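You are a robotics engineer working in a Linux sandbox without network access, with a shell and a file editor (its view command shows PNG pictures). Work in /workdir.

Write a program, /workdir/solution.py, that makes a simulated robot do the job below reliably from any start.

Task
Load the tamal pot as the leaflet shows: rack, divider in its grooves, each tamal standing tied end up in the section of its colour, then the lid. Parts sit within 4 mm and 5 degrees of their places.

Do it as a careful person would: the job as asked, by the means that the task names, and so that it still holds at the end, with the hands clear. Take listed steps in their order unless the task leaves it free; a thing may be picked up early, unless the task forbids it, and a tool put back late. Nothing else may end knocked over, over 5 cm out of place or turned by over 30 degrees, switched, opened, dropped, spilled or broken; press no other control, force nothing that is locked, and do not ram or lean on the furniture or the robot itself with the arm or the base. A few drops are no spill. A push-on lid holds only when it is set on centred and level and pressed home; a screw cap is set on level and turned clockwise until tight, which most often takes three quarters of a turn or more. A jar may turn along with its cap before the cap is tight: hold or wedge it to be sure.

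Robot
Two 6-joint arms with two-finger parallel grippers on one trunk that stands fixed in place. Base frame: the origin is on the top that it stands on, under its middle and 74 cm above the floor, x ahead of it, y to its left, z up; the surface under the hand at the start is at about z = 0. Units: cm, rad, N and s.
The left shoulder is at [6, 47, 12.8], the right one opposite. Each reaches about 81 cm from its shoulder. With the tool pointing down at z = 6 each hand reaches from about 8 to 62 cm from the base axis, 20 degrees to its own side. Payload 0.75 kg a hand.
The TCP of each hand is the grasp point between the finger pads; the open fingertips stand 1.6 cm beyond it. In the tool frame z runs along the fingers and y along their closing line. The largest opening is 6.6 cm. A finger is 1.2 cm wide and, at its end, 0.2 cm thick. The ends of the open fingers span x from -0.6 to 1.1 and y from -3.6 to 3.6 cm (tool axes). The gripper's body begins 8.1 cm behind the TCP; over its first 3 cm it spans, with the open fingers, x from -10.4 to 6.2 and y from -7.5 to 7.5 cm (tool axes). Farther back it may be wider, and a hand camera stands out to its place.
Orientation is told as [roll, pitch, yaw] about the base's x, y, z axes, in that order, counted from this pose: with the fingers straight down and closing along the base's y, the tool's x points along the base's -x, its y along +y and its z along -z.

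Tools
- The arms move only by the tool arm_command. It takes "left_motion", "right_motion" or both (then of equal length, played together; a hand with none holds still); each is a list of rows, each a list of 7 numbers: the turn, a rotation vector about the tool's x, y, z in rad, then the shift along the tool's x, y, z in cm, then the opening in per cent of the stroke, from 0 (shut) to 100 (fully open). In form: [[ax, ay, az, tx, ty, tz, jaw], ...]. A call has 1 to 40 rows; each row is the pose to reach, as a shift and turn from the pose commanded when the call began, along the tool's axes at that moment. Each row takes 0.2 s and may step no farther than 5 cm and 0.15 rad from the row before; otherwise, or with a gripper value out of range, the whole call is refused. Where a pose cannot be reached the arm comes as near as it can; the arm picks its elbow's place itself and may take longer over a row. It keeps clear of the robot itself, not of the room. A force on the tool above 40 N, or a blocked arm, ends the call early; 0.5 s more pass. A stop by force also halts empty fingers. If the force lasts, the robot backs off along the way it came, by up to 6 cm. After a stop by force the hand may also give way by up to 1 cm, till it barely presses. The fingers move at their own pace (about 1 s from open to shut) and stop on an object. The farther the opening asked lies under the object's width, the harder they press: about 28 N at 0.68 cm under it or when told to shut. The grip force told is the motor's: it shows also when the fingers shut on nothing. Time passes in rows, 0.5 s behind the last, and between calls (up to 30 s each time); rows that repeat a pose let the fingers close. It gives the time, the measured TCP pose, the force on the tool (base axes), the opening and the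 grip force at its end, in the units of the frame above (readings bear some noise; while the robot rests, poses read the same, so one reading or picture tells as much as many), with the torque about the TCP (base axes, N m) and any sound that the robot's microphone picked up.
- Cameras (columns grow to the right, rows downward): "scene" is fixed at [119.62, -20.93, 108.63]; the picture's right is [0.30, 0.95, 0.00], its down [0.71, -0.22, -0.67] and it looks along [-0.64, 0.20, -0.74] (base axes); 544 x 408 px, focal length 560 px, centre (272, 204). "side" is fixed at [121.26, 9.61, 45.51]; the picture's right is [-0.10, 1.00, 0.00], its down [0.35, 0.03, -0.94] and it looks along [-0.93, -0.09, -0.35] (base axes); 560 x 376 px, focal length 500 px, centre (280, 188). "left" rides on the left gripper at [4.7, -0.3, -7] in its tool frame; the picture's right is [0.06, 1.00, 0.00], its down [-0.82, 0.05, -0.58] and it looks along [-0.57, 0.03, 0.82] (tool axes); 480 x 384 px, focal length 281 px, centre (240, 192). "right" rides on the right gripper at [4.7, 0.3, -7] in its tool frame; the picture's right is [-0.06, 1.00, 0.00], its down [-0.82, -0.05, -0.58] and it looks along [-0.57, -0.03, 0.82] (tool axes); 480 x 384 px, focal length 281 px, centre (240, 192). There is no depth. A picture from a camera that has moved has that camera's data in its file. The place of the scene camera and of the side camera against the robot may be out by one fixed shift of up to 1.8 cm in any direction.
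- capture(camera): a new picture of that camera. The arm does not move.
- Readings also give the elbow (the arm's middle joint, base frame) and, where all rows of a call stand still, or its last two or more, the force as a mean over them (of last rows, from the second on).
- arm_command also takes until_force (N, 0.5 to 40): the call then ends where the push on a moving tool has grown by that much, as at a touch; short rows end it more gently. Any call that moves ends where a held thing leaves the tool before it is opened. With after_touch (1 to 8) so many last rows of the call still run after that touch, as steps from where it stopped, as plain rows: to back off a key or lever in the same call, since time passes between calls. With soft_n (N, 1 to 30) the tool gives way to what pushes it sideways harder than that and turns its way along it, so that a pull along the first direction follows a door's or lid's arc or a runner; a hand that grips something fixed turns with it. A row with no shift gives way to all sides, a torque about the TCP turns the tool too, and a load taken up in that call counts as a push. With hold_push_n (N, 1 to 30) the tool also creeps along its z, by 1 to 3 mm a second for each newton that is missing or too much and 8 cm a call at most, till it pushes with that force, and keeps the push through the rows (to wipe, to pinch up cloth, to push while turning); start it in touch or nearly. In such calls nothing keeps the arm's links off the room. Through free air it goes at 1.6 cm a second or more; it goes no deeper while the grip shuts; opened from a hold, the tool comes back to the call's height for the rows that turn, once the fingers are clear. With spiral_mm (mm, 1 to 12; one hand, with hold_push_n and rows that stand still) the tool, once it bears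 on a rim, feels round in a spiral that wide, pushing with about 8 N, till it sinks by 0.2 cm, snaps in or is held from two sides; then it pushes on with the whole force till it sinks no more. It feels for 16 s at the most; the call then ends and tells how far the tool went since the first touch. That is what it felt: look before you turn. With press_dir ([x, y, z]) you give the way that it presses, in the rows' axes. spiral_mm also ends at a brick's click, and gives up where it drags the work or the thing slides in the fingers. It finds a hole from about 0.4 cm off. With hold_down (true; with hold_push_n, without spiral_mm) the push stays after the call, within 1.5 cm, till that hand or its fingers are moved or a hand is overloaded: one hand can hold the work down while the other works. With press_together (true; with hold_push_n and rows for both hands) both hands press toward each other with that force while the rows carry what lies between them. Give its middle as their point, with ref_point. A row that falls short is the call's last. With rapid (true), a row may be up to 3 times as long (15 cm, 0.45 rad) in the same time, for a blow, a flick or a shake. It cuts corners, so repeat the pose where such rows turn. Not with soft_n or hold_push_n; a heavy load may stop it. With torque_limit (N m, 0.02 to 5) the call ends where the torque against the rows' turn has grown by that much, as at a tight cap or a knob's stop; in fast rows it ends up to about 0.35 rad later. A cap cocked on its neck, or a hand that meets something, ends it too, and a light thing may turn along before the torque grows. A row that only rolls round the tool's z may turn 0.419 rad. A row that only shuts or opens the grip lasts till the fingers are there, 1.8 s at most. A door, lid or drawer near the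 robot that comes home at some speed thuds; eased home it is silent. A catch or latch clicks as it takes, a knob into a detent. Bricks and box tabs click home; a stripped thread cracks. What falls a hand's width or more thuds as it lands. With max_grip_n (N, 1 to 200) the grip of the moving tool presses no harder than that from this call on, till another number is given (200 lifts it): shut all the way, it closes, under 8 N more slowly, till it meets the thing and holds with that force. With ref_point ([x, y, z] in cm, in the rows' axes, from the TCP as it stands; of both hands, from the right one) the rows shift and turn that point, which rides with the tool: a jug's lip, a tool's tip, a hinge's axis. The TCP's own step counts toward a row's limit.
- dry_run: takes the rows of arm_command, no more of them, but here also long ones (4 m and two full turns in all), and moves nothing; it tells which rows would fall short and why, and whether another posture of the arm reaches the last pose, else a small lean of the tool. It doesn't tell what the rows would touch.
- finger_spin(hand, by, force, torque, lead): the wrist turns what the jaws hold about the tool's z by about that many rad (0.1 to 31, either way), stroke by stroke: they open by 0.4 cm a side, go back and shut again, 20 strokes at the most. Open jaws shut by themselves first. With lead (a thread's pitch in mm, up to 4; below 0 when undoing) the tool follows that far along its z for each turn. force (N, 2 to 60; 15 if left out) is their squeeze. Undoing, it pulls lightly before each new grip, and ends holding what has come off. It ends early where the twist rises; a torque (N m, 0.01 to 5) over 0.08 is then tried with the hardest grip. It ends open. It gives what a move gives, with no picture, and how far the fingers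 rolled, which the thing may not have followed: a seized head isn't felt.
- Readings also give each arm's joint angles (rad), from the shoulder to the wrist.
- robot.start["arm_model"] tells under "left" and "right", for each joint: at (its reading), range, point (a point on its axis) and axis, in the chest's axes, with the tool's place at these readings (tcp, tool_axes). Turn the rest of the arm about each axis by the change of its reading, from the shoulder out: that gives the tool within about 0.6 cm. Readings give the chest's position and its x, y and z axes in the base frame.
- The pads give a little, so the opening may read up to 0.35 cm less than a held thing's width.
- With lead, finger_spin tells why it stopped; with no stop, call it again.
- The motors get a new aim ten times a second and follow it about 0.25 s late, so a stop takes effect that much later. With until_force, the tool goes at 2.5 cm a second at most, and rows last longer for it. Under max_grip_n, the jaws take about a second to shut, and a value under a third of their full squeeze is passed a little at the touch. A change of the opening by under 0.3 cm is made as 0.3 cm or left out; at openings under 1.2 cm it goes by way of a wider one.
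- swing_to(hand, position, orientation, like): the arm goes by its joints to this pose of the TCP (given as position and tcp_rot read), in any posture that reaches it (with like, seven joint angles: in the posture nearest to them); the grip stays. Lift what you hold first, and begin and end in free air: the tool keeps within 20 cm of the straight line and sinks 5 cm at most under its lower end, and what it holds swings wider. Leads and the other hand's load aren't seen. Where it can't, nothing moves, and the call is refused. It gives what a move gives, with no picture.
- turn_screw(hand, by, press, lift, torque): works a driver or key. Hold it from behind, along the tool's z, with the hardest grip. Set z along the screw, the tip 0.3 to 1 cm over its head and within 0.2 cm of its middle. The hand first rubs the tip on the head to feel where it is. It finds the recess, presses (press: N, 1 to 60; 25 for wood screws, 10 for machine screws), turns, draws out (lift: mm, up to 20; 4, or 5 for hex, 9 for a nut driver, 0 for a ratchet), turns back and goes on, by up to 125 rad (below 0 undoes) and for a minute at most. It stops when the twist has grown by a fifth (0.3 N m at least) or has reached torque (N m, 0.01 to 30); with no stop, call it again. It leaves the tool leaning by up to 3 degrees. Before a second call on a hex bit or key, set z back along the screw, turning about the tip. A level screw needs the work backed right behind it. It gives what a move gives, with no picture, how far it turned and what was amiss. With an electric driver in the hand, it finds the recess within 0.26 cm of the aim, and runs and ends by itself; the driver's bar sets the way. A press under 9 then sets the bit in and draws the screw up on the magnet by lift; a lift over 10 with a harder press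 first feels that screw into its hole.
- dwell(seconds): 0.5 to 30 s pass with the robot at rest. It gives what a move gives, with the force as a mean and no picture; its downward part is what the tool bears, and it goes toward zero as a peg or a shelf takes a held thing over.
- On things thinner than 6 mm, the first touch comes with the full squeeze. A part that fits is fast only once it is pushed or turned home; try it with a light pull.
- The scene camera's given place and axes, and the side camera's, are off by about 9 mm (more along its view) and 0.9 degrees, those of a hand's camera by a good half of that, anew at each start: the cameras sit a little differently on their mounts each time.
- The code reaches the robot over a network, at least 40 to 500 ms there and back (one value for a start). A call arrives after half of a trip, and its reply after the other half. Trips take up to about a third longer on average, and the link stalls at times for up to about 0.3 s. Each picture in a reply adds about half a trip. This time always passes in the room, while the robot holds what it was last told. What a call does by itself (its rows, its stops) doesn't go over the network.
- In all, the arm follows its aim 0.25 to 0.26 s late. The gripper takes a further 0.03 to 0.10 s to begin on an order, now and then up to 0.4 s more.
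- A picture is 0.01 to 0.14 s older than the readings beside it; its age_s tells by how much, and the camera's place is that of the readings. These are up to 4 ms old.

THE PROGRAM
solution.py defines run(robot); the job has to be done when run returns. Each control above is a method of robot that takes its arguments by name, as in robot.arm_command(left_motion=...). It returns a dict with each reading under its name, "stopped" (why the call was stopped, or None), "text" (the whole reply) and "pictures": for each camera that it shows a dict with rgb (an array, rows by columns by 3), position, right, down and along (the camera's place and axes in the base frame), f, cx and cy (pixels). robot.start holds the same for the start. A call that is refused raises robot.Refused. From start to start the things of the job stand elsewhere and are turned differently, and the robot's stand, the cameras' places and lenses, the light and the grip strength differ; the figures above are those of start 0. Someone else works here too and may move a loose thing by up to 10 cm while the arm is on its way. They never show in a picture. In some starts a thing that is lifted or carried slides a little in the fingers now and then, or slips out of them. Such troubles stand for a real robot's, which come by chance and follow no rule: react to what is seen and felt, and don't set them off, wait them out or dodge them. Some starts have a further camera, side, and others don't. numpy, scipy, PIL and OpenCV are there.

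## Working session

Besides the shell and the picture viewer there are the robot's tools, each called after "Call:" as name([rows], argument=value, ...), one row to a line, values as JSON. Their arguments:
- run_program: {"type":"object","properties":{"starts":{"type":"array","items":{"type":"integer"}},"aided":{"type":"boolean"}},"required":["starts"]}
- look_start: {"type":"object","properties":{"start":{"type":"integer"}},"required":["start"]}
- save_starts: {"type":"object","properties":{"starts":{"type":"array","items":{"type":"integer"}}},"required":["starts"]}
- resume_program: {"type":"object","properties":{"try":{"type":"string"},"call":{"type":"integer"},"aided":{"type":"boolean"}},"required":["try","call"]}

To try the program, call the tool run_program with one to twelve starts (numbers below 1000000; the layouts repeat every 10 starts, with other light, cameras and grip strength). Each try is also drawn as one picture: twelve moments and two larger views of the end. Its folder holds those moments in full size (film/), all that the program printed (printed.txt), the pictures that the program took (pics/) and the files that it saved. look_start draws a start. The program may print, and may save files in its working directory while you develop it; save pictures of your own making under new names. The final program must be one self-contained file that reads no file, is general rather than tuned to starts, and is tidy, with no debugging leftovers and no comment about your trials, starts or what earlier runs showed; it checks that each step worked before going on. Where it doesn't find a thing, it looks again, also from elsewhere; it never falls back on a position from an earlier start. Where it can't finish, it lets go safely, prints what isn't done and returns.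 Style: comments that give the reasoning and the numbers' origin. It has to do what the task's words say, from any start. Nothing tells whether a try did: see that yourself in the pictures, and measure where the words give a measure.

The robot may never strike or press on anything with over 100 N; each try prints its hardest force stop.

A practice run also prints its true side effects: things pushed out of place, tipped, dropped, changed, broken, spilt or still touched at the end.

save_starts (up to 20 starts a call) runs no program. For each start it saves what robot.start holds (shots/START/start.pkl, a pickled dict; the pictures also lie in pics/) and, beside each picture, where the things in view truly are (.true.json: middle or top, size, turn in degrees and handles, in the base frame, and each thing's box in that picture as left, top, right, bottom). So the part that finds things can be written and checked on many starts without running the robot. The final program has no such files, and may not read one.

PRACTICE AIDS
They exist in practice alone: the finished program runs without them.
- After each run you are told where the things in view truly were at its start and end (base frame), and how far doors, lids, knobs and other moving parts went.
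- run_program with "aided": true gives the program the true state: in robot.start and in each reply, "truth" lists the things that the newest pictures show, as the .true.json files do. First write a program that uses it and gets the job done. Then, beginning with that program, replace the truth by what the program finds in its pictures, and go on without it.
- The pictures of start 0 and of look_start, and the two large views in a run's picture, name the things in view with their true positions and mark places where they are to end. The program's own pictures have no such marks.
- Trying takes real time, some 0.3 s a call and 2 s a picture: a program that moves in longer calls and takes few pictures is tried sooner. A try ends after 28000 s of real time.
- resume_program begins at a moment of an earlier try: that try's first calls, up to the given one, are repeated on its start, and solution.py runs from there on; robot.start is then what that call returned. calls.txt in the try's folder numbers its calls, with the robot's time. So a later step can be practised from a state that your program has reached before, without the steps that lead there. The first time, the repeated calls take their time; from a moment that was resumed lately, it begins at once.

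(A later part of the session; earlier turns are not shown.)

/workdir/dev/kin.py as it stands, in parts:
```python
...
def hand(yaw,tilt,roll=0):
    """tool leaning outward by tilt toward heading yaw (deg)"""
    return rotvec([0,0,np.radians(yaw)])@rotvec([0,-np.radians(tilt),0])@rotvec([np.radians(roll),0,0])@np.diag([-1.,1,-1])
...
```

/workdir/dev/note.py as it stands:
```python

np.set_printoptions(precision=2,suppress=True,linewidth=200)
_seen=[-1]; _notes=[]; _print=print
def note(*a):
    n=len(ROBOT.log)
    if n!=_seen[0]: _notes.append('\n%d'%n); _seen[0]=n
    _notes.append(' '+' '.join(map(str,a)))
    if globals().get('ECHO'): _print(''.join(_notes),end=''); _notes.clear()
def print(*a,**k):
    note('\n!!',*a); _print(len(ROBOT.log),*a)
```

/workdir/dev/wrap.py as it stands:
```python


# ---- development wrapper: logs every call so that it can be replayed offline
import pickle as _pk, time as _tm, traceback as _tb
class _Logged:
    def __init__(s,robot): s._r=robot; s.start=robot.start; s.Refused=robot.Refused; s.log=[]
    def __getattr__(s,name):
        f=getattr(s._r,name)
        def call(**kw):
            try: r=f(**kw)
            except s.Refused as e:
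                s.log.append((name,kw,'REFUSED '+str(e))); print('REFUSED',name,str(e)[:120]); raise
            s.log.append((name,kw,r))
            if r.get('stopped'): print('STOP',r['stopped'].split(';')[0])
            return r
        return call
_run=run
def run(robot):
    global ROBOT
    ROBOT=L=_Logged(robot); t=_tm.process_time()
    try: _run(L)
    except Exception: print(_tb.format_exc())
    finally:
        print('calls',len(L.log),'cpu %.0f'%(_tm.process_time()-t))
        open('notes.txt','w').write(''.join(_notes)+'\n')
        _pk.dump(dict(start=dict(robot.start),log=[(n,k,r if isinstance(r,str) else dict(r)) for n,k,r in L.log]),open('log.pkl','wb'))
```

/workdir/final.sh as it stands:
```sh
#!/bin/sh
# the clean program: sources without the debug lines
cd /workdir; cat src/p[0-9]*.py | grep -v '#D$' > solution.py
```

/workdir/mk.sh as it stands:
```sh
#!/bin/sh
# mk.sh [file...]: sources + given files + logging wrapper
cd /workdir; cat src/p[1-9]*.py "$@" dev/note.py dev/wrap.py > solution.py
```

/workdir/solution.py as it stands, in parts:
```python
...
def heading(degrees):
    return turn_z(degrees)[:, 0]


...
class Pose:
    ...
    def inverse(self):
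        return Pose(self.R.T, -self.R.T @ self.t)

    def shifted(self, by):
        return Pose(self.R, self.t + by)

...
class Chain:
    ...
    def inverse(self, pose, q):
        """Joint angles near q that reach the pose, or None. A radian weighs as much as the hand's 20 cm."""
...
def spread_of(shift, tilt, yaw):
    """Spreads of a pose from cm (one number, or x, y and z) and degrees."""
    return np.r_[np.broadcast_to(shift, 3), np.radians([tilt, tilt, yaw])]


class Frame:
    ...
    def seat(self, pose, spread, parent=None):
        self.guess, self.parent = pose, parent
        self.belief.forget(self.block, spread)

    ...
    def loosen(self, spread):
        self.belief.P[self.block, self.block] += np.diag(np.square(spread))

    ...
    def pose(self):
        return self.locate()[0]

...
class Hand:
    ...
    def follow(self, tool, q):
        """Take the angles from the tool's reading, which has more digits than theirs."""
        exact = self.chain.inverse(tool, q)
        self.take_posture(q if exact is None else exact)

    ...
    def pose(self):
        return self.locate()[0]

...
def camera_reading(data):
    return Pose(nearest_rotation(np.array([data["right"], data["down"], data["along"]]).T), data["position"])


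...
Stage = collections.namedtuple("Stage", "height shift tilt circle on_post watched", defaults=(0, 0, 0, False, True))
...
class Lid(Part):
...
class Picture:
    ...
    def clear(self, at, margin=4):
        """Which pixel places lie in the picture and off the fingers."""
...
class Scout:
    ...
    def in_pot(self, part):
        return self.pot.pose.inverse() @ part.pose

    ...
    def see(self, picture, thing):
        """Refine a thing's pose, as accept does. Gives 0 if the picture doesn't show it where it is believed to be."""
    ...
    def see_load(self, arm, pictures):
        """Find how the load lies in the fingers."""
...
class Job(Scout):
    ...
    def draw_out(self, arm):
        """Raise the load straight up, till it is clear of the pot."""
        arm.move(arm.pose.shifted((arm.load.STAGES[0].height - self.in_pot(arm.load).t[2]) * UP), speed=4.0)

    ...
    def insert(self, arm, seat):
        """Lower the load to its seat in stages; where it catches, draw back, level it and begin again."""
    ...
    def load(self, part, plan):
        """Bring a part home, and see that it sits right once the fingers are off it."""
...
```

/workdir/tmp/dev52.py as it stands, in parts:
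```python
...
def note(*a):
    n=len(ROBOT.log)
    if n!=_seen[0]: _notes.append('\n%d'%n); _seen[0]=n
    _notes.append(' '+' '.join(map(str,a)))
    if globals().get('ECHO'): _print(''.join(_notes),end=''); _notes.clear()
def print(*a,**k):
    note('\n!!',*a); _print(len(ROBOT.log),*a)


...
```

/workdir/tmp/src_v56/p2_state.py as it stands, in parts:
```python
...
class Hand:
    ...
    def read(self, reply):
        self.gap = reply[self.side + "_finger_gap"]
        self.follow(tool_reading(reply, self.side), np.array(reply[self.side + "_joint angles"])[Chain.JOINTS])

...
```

View /workdir/tmp/m.png

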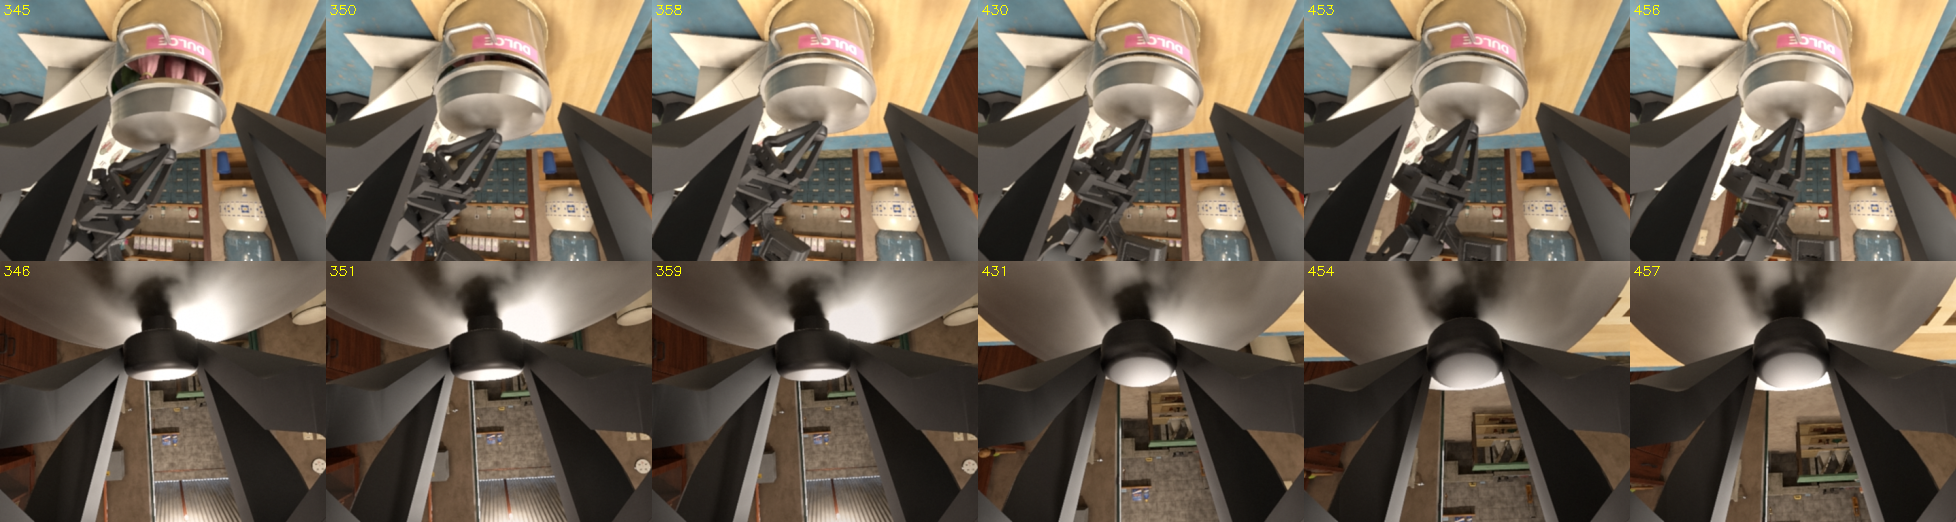

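```bash
cd /workdir && ./mk.sh && python3 - <<'E'
import glob,re
# how often the lid caught in earlier logged runs
for f in sorted(glob.glob('/workdir/runs/0[3-5]*/notes.txt')):
    t=open(f).read(); i=t.rfind('== lid')
    if i>=0:
        seg=t[i:]; ats=re.findall(r'\|at (\[[^]]*\]) tilt (\[[^]]*\])',seg)
        print(f.split('/')[3],re.match(r'== lid risk \S+ (\w+) yaw \S+ lean (\d+)',seg).groups(),'caught',seg.count('CAUGHT'),*[re.sub(r'\s+',' ',x) for x in ats[-1]] if ats else '')
E
```

```text
041_start140 ('right', '45') caught 0 [-0.06 -0.12 10.6 ] [-0.5 -0.07]
041_start141 ('right', '50') caught 1 [-0.04 -0.17 10.74] [-0.5 0.17]
041_start144 ('right', '45') caught 0 [-0.04 -0.01 10.49] [ 0.05 -0.12]
041_start56 ('right', '50') caught 1 [-0.02 -0.04 10.61] [0.01 0.05]
041_start57 ('right', '55') caught 0 [-0.05 -0.02 10.52] [0.12 0.04]
045_start3 ('right', '50') caught 0 [-0.1 -0.1 10.74] [-0.02 0.24]
045_start4 ('right', '45') caught 0 [ 0.06 -0.09 10.63] [-0.12 0.13]
045_start7 ('right', '50') caught 0 [ 0.01 -0.08 10.64] [-0.02 0.16]
045_start8 ('right', '45') caught 0 [ 0.01 -0.2 10.69] [-0.03 0.36]
046_start0 ('right', '45') caught 0 [ 0.02 -0.26 10.48] [0.08 0.11]
046_start2 ('right', '55') caught 0 [-0.07 -0.24 10.76] [-0.12 0.47]
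050_start14 ('right', '50') caught 0 [-0.11 -0. 10.69] [-0.1 0.08]
051_start14 ('right', '45') caught 0 [-0.02 -0.05 10.49] [ 0.08 -0.04]
051_start2 ('right', '50') caught 0 [-0.04 -0.11 10.65] [-0.65 0.14]
051_start5 ('right', '45') caught 0 [-0.08 -0.04 10.58] [-0.05 -0.09]
052_start0 ('right', '45') caught 0 [ 0.01 -0.15 10.66] [-0.24 0.2 ]
058_start90 ('right', '45') caught 0 [-0.02 -0.02 10.48] [ 0.02 -0.08]
058_start92 ('right', '50') caught 0 [ 0.01 -0.22 10.57] [-0.15 0.2 ]
```

Call:
run_program(starts=[152], aided=true)

```text
start 152: the program ran to its end; ended at 772 s after 390 calls; force stops 0; side effects: none; picture: runs/061_start152/film.png
truly, at the start (base frame, cm): steaming rack middle [42.8, -18.0, 7.5], turned 135.0 degrees; pot divider middle [50.2, 3.2, 5.8], turned -165.0 degrees; green tamal middle [13.4, 19.1, 6.4], turned 135.0 degrees; green tamal middle [22.6, 19.8, 6.4], turned 135.0 degrees; green tamal middle [4.2, 18.4, 6.4], turned 135.0 degrees; red tamal middle [14.1, 28.3, 6.4], turned 135.0 degrees; red tamal middle [12.7, 9.9, 6.4], turned 135.0 degrees; red tamal middle [17.7, 14.8, 6.4], turned 135.0 degrees; pink tamal middle [18.4, 24.0, 6.4], turned 135.0 degrees; pink tamal middle [9.2, 23.3, 6.4], turned 135.0 degrees; pink tamal middle [8.5, 14.1, 6.4], turned 135.0 degrees; domed lid middle [62.8, -16.8, 5.0], turned 135.0 degrees; leaflet middle [21.1, -28.3, 14.2], turned 120.0 degrees; tamal pot middle [28.0, -1.1, 7.0], turned 135.0 degrees; tamal work board middle [36.4, -0.4, 1.5], turned 135.0 degrees
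truly, at the end (base frame, cm): steaming rack middle [28.1, -1.1, 7.9], turned 135.0 degrees; pot divider middle [26.1, -0.5, 8.8], turned -105.0 degrees; green tamal middle [22.6, -2.0, 9.4], turned 45.0 degrees; green tamal middle [27.3, -6.7, 9.4], turned -134.0 degrees; green tamal middle [25.5, -4.2, 9.4], turned 45.0 degrees; red tamal middle [32.1, -1.9, 9.4], turned 166.0 degrees; red tamal middle [33.5, 0.9, 9.4], turned 165.0 degrees; red tamal middle [31.9, -5.4, 9.4], turned 167.0 degrees; pink tamal middle [30.1, 4.4, 9.4], turned -76.0 degrees; pink tamal middle [27.2, 2.9, 9.4], turned -76.0 degrees; pink tamal middle [23.5, 2.3, 9.4], turned 105.0 degrees; domed lid middle [28.1, -1.2, 15.6], turned 136.0 degrees; leaflet middle [21.1, -28.3, 14.2], turned 120.0 degrees; tamal pot middle [28.0, -1.1, 7.0], turned 135.0 degrees; tamal work board middle [36.4, -0.4, 1.5], turned 135.0 degrees
38 Beginning anew: the rack is no longer where it was.
390 The pot is loaded and closed.
390 calls 390 cpu 145
```

```bash
cd /workdir && awk '/== lid/{f=1} f' runs/061_start152/notes.txt | sed -E 's/  +/ /g' | cut -c1-250; for r in 041_start141 041_start56; do echo $r; awk '/== lid/{f=1} f' runs/$r/notes.txt | grep -E "\|at|land|CAUGHT" | sed -E 's/\|see[^|]*//g; s/  +/ /g' | cut -c1-170 | head -12; done
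```

```text
== lid risk 2.3 right yaw 45 lean 50 seat 135 [ 62.99 -17.13 1.2 ]
366 |see d0.42 sc0.62 pot sh0.71 su1.3 
368 |see d0.30 sc0.40 lid sh0.70 su2.3 
370 |see d0.11 sc0.40 lid sh0.60 su2.0 
371 |gap 3.11
373 |gap 3.11 |load sc0.29 ang1 [-0.03 -0. 0.5 ] lid sh0.74 su1.6 
376 |see d0.08 sc0.53 pot sh0.47 su2.4 |see d0.33 sc0.00 pot NO |gap 3.11 |load sc0.49 ang0 [-0.06 -0. 0.22] lid sh0.81 su0.8 lid sh0.59 su1.0 |at [-0.02 -0.1 14.6 ] tilt [-0.37 0.16] yaw 135.2 [-1.1, -1.2, -1.1] |to [ 0. 0. 12.2]
379 |see d0.07 sc0.59 pot sh0.67 su2.0 |see d0.14 sc0.00 pot NO |gap 3.11 |load sc0.49 ang0 [ 0.01 -0. 0.14] lid sh0.80 su1.1 lid sh0.59 su0.8 |at [-0.12 -0.24 12.4 ] tilt [0.02 0.56] yaw 135.2 [0.1, 0.0, -1.5]
382 |land [ 0.12 0.07 -0.01]
384 |see d0.06 sc0.65 pot sh0.83 su1.1 |see d0.13 sc0.00 pot NO |gap 3.11 |load sc0.50 ang0 [0. 0. 0.] lid sh0.83 su0.9 lid sh0.65 su0.6 |at [ 0.07 0.01 10.56] tilt [-0.17 0.04] yaw 135.2 [-0.9, -0.3, -1.0]
388 |see d0.23 sc0.69 lid sh0.90 su0.8 |see d0.14 sc0.49 lid sh0.68 su1.5 |home [ 0. 0.02 10.44] tilt [0.45 0.06] yaw 135.2
390 
!! The pot is loaded and closed. 
!! calls 390 cpu 145
041_start141
377 |gap 3.11 |load sc0.53 ang0 [ 0.07 -0. -0.08] lid sh0.83 su0.8 lid sh0.78 su0.4 |at [ 0.38 -0.13 14.72] tilt [-0.37 0.56] yaw 134.8 [-0.5, -2.1, -2.4]
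381 |gap 3.11 |load sc0.55 ang1 [-0. -0. -0.] lid sh0.81 su0.6 lid sh0.75 su0.7 |at [-0.07 -0.2 12.19] tilt [-0.27 0.26] yaw 134.7 [0.2, 0.1, -2.5]
382 |land [-0.26 -0.22 0.58]
383 |land [-0.19 -0.21 0.53]
384 |land [-0.18 -0.19 0.53]
385 |land [-0.27 -0.21 0.62]
386 |land [-0.23 -0.2 0.55]
388 |gap 3.07 |load sc0.53 ang0 [ 0. 0. -0.] lid sh0.81 su1.6 lid sh0.78 su3.1 |at [-0.31 -0.37 11.17] tilt [0.8 1.27] yaw 135.1 [-2.0, -4.7, 1.4] |CAUGHT
391 |gap 3.07 |load sc0.53 ang0 [-0. 0. -0.] lid sh0.80 su1.0 lid sh0.75 su1.0 |at [-0.57 -0.63 14.8 ] tilt [0.92 1.68] yaw 135.0 [0.8, 0.0, -1.5]
396 |gap 3.07 |load sc0.54 ang0 [0.08 0. 0.07] lid sh0.83 su0.2 lid sh0.75 su0.5 |at [-0.04 -0.12 12.35] tilt [-0.22 0.33] yaw 134.8 [-1.7, -1.8, -2.7]
397 |land [-0.05 -0.15 0.26]
398 |land [-0.01 -0.18 0.23]
041_start56
388 |gap 3.07 |load sc0.46 ang1 [ 0.07 0. -0.08] lid sh0.78 su1.8 lid sh0.63 su1.2 |at [ 0.52 -0.09 14.59] tilt [-0.45 0.32] yaw 134.6 [-0.7, -0.3, -2.3]
394 |gap 3.07 |load sc0.55 ang0 [ 0.01 -0. 0.14] lid sh0.80 su0.7 lid sh0.66 su1.0 |at [-0.31 -0.19 12.44] tilt [0.19 0.33] yaw 134.6 [-0.7, -0.7, -1.8]
396 |land [-0.38 -0.15 0.7 ]
397 |land [-0.34 -0.09 0.47]
398 |land [-0.32 -0.06 0.44]
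399 |land [-0.26 -0.03 0.41]
400 |land [-0.27 -0.04 0.42]
402 |gap 3.09 |load sc0.45 ang4 [ 0.06 0. -0.08] lid sh0.81 su3.8 lid sh0.34 su1.5 REJ |at [-0.77 -0.24 11. ] tilt [5.88 0.88] yaw 136.4 [0.5, 1.6, 0.7] |CAUGHT
405 |gap 3.09 |load sc0.44 ang1 [-0.06 0. 0.08] lid sh0.80 su1.9 lid sh0.33 su1.6 REJ |at [-1.1 -0.32 14.68] tilt [6.24 1.27] yaw 136.4 [0.8, -0.9, -3.1]
409 |gap 3.09 |load sc0.46 ang1 [-0.21 -0. 0.07] lid sh0.81 su0.9 lid sh0.45 su2.8 REJ |at [-0.35 -0.09 12.55] tilt [0.23 0.23] yaw 134.8 [0.4, 0.4, -0.6]
412 |land [-0.06 -0.07 0.32]
413 |land [-0.06 0.1 0.18]
```

```bash
cd /workdir && ./final.sh && md5sum solution.py tmp/final_v56.py && cat > tmp/q5.py <<'E'
import sys,glob,os,cv2,json,re,numpy as np
sys.path.insert(0,'/workdir/dev'); import state
G,job,D=state.get('061_start152',374)
globals().update({k:v for k,v in G.items() if not k.startswith('__') and k!='print'})
G['_notes'].clear()
left,right=job.arms; lid=job.lid
run='runs/060_start152'
calls=[l.split() for l in open(run+'/calls.txt') if l[0].isdigit()]
caps=[int(c[0]) for c in calls if c[3]=='capture']
pics=sorted((os.path.basename(p) for p in glob.glob(run+'/pics/*.png') if not os.path.basename(p).startswith('000')),key=lambda p:int(p.split('_')[0]))
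m=dict(zip(caps,pics))
def get(arm,c):
    f=run+'/pics/'+m[c]; assert arm.side in f
    d=json.load(open(f.replace('.png','.json'))); d['rgb']=cv2.imread(f)[...,::-1].copy()
    arm.hand.follow(camera_reading(d)@arm.hand.mount.inverse(),arm.hand.q)
    return Picture(d,arm.hand.camera,arm.fingers)
job.see(get(left,335),job.pot)
job.see_load(right,[get(right,343)])
for c in [345,350,358,361,367,374,377,381,388,391,395,402,405,409,416,419,423,430,437,440,445,453,456]:
    P=[get(left,c),get(right,c+1)]; G['_notes'].clear()
    job.pot.frame.loosen(spread_of([0.03,0.03,0],0,0.2))
    for p in P: job.see(p,job.pot)
    job.see_load(right,P); pose=job.in_pot(lid)
    s=re.sub(r'\|see d\S+ sc\S+|lid |pot NO','',''.join(G['_notes'])); 
    print(c,pose.t,'tilt',np.degrees(pose.R[:2,2]),'lean %.0f'%(180-right.pose.tilt),re.sub(r'\s+',' ',s)[:110])
E
OPENBLAS_NUM_THREADS=1 python3 tmp/q5.py
```

```text
08f16a468a919fe22e7e27aa21f7c6d7  solution.py
08f16a468a919fe22e7e27aa21f7c6d7  tmp/final_v56.py
345 [-0.15  0.13 14.61] tilt [-0.52 -0.23] lean 49  pot sh0.46 su1.6 |load sc0.47 ang0 [-0.06 -0. 0.22] sh0.81 su0.9 sh0.61 su0.8 
350 [-0.29 -0.34 12.47] tilt [ 0.13 -0.11] lean 49  pot sh0.48 su2.0 |load sc0.48 ang0 [ 0. -0. 0.] sh0.84 su0.8 sh0.61 su0.6 
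358 [-0.24 -0.29 11.2 ] tilt [0.57 0.7 ] lean 49  pot sh0.81 su1.6 |load sc0.48 ang1 [-0. -0. 0.] sh0.78 su1.5 sh0.37 su2.0 REJ
361 [-0.29 -0.31 14.7 ] tilt [1.45 1.24] lean 49  pot sh0.71 su1.2 |load sc0.45 ang1 [-0.07 0. 0.08] sh0.80 su1.8 sh0.60 su3.7 
367 [-0.15 -0.06 12.3 ] tilt [-0.26 -0.1 ] lean 48  pot sh0.71 su0.5 |load sc0.49 ang0 [0. 0. 0.] sh0.83 su2.4 sh0.67 su1.8 
374 [-0.81  0.04 10.88] tilt [ 5.65 -0.74] lean 48  pot sh0.48 su0.3 |load sc0.47 ang6 [ 0. -0. 0.] sh0.76 su2.4 sh0.32 su1.5 REJ
377 [-0.93 -0.11 14.85] tilt [ 5.69 -1.17] lean 48  pot sh0.64 su0.6 |load sc0.43 ang1 [ 0. -0. 0.] sh0.80 su1.5 sh0.56 su3.6 
381 [-0.17 -0.11 12.37] tilt [-0.06 -0.34] lean 42  pot sh0.76 su0.3 |load sc0.46 ang1 [ 0.07 -0. -0.07] sh0.85 su0.9 sh0.56 su1.3 
388 [-0.49 -0.32 10.99] tilt [3.16 0.83] lean 42  pot sh0.64 su0.6 |load sc0.45 ang3 [ 0.07 -0. -0.07] sh0.78 su3.0 sh0.40 su1.2 REJ
391 [-0.51 -0.42 14.73] tilt [2.42 1.1 ] lean 43  pot sh0.69 su0.6 |load sc0.46 ang1 [-0. -0. 0.] sh0.80 su1.3 sh0.58 su3.2 
395 [-0.16 -0.07 12.49] tilt [-0.01 -0.11] lean 40  pot sh0.73 su0.3 |load sc0.46 ang0 [ 0. -0. 0.] sh0.81 su0.5 sh0.54 su0.6 
402 [-0.45 -0.12 11.05] tilt [2.39 0.14] lean 40  pot sh0.68 su0.4 |load sc0.47 ang1 [0. 0. 0.] sh0.76 su2.5 sh0.52 su0.7 
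405 [-0.58 -0.16 14.73] tilt [2.43 0.07] lean 40  pot sh0.63 su0.5 |load sc0.45 ang1 [-0. -0. 0.] sh0.78 su1.4 sh0.52 su0.9 
409 [-0.16  0.11 12.45] tilt [ 0.08 -0.19] lean 38  pot sh0.68 su0.5 |load sc0.45 ang0 [-0.08 -0. 0.06] sh0.83 su0.6 sh0.52 su0.2 
416 [-0.49 -0.09 10.92] tilt [ 3.42 -0.32] lean 38  pot sh0.73 su0.3 |load sc0.46 ang3 [ 0.08 -0. -0.06] sh0.83 su2.0 sh0.48 su1.2 
419 [-0.55 -0.22 14.68] tilt [ 3.19 -0.31] lean 38  pot sh0.64 su0.5 |load sc0.45 ang1 [-0. 0. 0.] sh0.80 su0.4 sh0.44 su0.8 REJ
423 [-0.08 -0.02 12.47] tilt [ 0.01 -0.19] lean 35  pot sh0.66 su0.5 |load sc0.45 ang0 [ 0. -0. 0.] sh0.87 su0.4 sh0.46 su0.9 
430 [-0.43 -0.14 10.9 ] tilt [3.36 0.01] lean 35  pot sh0.76 su0.2 |load sc0.48 ang3 [-0. -0. 0.] sh0.80 su2.1 sh0.45 su1.0 REJ
437 [-0.43 -0.16 10.9 ] tilt [3.48 0.19] lean 32  pot sh0.73 su0.4 |load sc0.53 ang4 [ 0. -0. 0.] sh0.80 su1.7 sh0.63 su1.0 
440 [-0.6  -0.19 14.82] tilt [3.5  0.14] lean 32  pot sh0.71 su0.5 |load sc0.51 ang0 [ 0. -0. 0.] sh0.83 su0.3 sh0.57 su0.5 
445 [-0.24  0.08 12.51] tilt [ 0.12 -0.06] lean 29  pot sh0.71 su0.2 |load sc0.51 ang1 [-0. -0. 0.] sh0.87 su0.3 sh0.60 su0.6 
453 [-0.3   0.04 10.84] tilt [ 2.82 -0.49] lean 28  pot sh0.62 su0.4 |load sc0.52 ang2 [-0.09 -0. 0.05] sh0.65 su2.8 sh0.46 su1.8 
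456 [ 0.08  0.01 10.64] tilt [-0.02 -0.45] lean 25  pot sh0.71 su0.7 |load sc0.51 ang0 [ 0. -0. 0.] sh0.79 su2.6 sh0.50 su0.6 
```

```bash
cd /workdir && cat > dev/lidtest.py <<'E'

# ---- experiment: the lid alone, aimed off centre on purpose
_init0=Job.__init__
def _init(self,robot):
    _init0(self,robot); self.batches=[[self.lid]]
Job.__init__=_init
_insert=Job.insert
_VAR={'circle':(Stage(14.8),Stage(12.1),Stage(11.0,circle=0.2)),'plain':Lid.STAGES}
def _ins(self,arm,seat):
    for name,stages in _VAR.items():
        res=[]
        for r,a in ((0,0),(0.3,0),(0.3,180),(0.3,90),(0.3,270),(0.3,45),(0.3,225)):
            Lid.STAGES=stages; Lid.ATTEMPTS=1
            note('\n== TRY',name,r,a)
            try: _insert(self,arm,seat.shifted(r*heading(a))); ok=1; self.draw_out(arm)
            except Failed as e: ok=0; note('|fail',e)
            res.append(ok)
            if not arm.holding: break
        print(name,res,'lean %.0f'%(180-arm.pose.tilt))
    Lid.STAGES=_VAR['circle']; Lid.ATTEMPTS=10; Job.insert=_insert
    _insert(self,arm,seat)
Job.insert=_ins
E
./mk.sh dev/lidtest.py && python3 -c "import ast;ast.parse(open('/workdir/solution.py').read())"
```

```text
(no output)
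```

Call:
run_program(starts=[152,56], aided=true)

```text
start 152: the program ran to its end; ended at 454 s after 281 calls; force stops 0; side effects: none; picture: runs/062_start152/film.png
truly, at the start (base frame, cm): steaming rack middle [42.8, -18.0, 7.5], turned 135.0 degrees; pot divider middle [50.2, 3.2, 5.8], turned -165.0 degrees; green tamal middle [13.4, 19.1, 6.4], turned 135.0 degrees; green tamal middle [22.6, 19.8, 6.4], turned 135.0 degrees; green tamal middle [4.2, 18.4, 6.4], turned 135.0 degrees; red tamal middle [14.1, 28.3, 6.4], turned 135.0 degrees; red tamal middle [12.7, 9.9, 6.4], turned 135.0 degrees; red tamal middle [17.7, 14.8, 6.4], turned 135.0 degrees; pink tamal middle [18.4, 24.0, 6.4], turned 135.0 degrees; pink tamal middle [9.2, 23.3, 6.4], turned 135.0 degrees; pink tamal middle [8.5, 14.1, 6.4], turned 135.0 degrees; domed lid middle [62.8, -16.8, 5.0], turned 135.0 degrees; leaflet middle [21.1, -28.3, 14.2], turned 120.0 degrees; tamal pot middle [28.0, -1.1, 7.0], turned 135.0 degrees; tamal work board middle [36.4, -0.4, 1.5], turned 135.0 degrees
truly, at the end (base frame, cm): steaming rack middle [42.8, -18.0, 7.5], turned 135.0 degrees; pot divider middle [50.2, 3.2, 5.8], turned -165.0 degrees; green tamal middle [13.4, 19.1, 6.4], turned 135.0 degrees; green tamal middle [22.6, 19.8, 6.4], turned 135.0 degrees; green tamal middle [4.3, 18.4, 6.4], turned 135.0 degrees; red tamal middle [14.2, 28.3, 6.4], turned 135.0 degrees; red tamal middle [12.7, 9.9, 6.4], turned 135.0 degrees; red tamal middle [17.7, 14.9, 6.4], turned 135.0 degrees; pink tamal middle [18.4, 24.0, 6.4], turned 135.0 degrees; pink tamal middle [9.2, 23.3, 6.4], turned 135.0 degrees; pink tamal middle [8.5, 14.1, 6.4], turned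 135.0 degrees; domed lid middle [28.2, -1.1, 15.6], turned 141.0 degrees; leaflet middle [21.1, -28.3, 14.2], turned 120.0 degrees; tamal pot middle [28.0, -1.1, 7.0], turned 135.0 degrees; tamal work board middle [36.4, -0.4, 1.5], turned 135.0 degrees
153 circle [1, 0, 0, 0, 1, 0, 0] lean 49
262 plain [1, 0, 0, 0, 0, 0, 0] lean 48
281 The pot is loaded and closed.
281 calls 281 cpu 106

start 56: the program ran to its end; ended at 521 s after 308 calls; force stops 0; side effects: none; picture: runs/062_start56/film.png
truly, at the start (base frame, cm): steaming rack middle [42.8, -18.0, 7.5], turned 135.0 degrees; pot divider middle [50.2, 3.2, 5.8], turned -165.0 degrees; green tamal middle [13.4, 19.1, 6.4], turned 135.0 degrees; green tamal middle [22.6, 19.8, 6.4], turned 135.0 degrees; green tamal middle [4.2, 18.4, 6.4], turned 135.0 degrees; red tamal middle [14.1, 28.3, 6.4], turned 135.0 degrees; red tamal middle [12.7, 9.9, 6.4], turned 135.0 degrees; red tamal middle [17.7, 14.8, 6.4], turned 135.0 degrees; pink tamal middle [18.4, 24.0, 6.4], turned 135.0 degrees; pink tamal middle [9.2, 23.3, 6.4], turned 135.0 degrees; pink tamal middle [8.5, 14.1, 6.4], turned 135.0 degrees; domed lid middle [62.8, -16.8, 5.0], turned 135.0 degrees; tamal pot middle [27.9, -1.1, 7.0], turned 135.0 degrees; tamal work board middle [36.4, -0.4, 1.5], turned 135.0 degrees; leaflet middle [15.1, -27.8, 13.3], turned 146.0 degrees
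truly, at the end (base frame, cm): steaming rack middle [42.8, -18.0, 7.5], turned 135.0 degrees; pot divider middle [50.2, 3.2, 5.8], turned -165.0 degrees; green tamal middle [13.4, 19.1, 6.4], turned 135.0 degrees; green tamal middle [22.6, 19.8, 6.4], turned 135.0 degrees; green tamal middle [4.3, 18.4, 6.4], turned 135.0 degrees; red tamal middle [14.2, 28.3, 6.4], turned 135.0 degrees; red tamal middle [12.7, 9.9, 6.4], turned 135.0 degrees; red tamal middle [17.7, 14.9, 6.4], turned 135.0 degrees; pink tamal middle [18.4, 24.0, 6.4], turned 135.0 degrees; pink tamal middle [9.2, 23.3, 6.4], turned 135.0 degrees; pink tamal middle [8.5, 14.1, 6.4], turned 135.0 degrees; domed lid middle [28.0, -1.1, 15.6], turned 137.0 degrees; leaflet middle [15.1, -27.8, 13.3], turned 146.0 degrees; tamal pot middle [27.9, -1.1, 7.0], turned 134.0 degrees; tamal work board middle [36.4, -0.4, 1.5], turned 135.0 degrees
177 circle [1, 0, 0, 0, 0, 0, 0] lean 34
283 plain [1, 1, 0, 1, 1, 1, 0] lean 22
308 The pot is loaded and closed.
308 calls 308 cpu 131
```

```bash
cd /workdir && ./final.sh && md5sum solution.py tmp/final_v56.py && diff -r src tmp/src_v56 && wc -l solution.py && grep -nE "note\(|\.reply|truth|#D" solution.py; awk 'length>130' solution.py | wc -l
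```

```text
08f16a468a919fe22e7e27aa21f7c6d7  solution.py
08f16a468a919fe22e7e27aa21f7c6d7  tmp/final_v56.py
2328 solution.py
0
```

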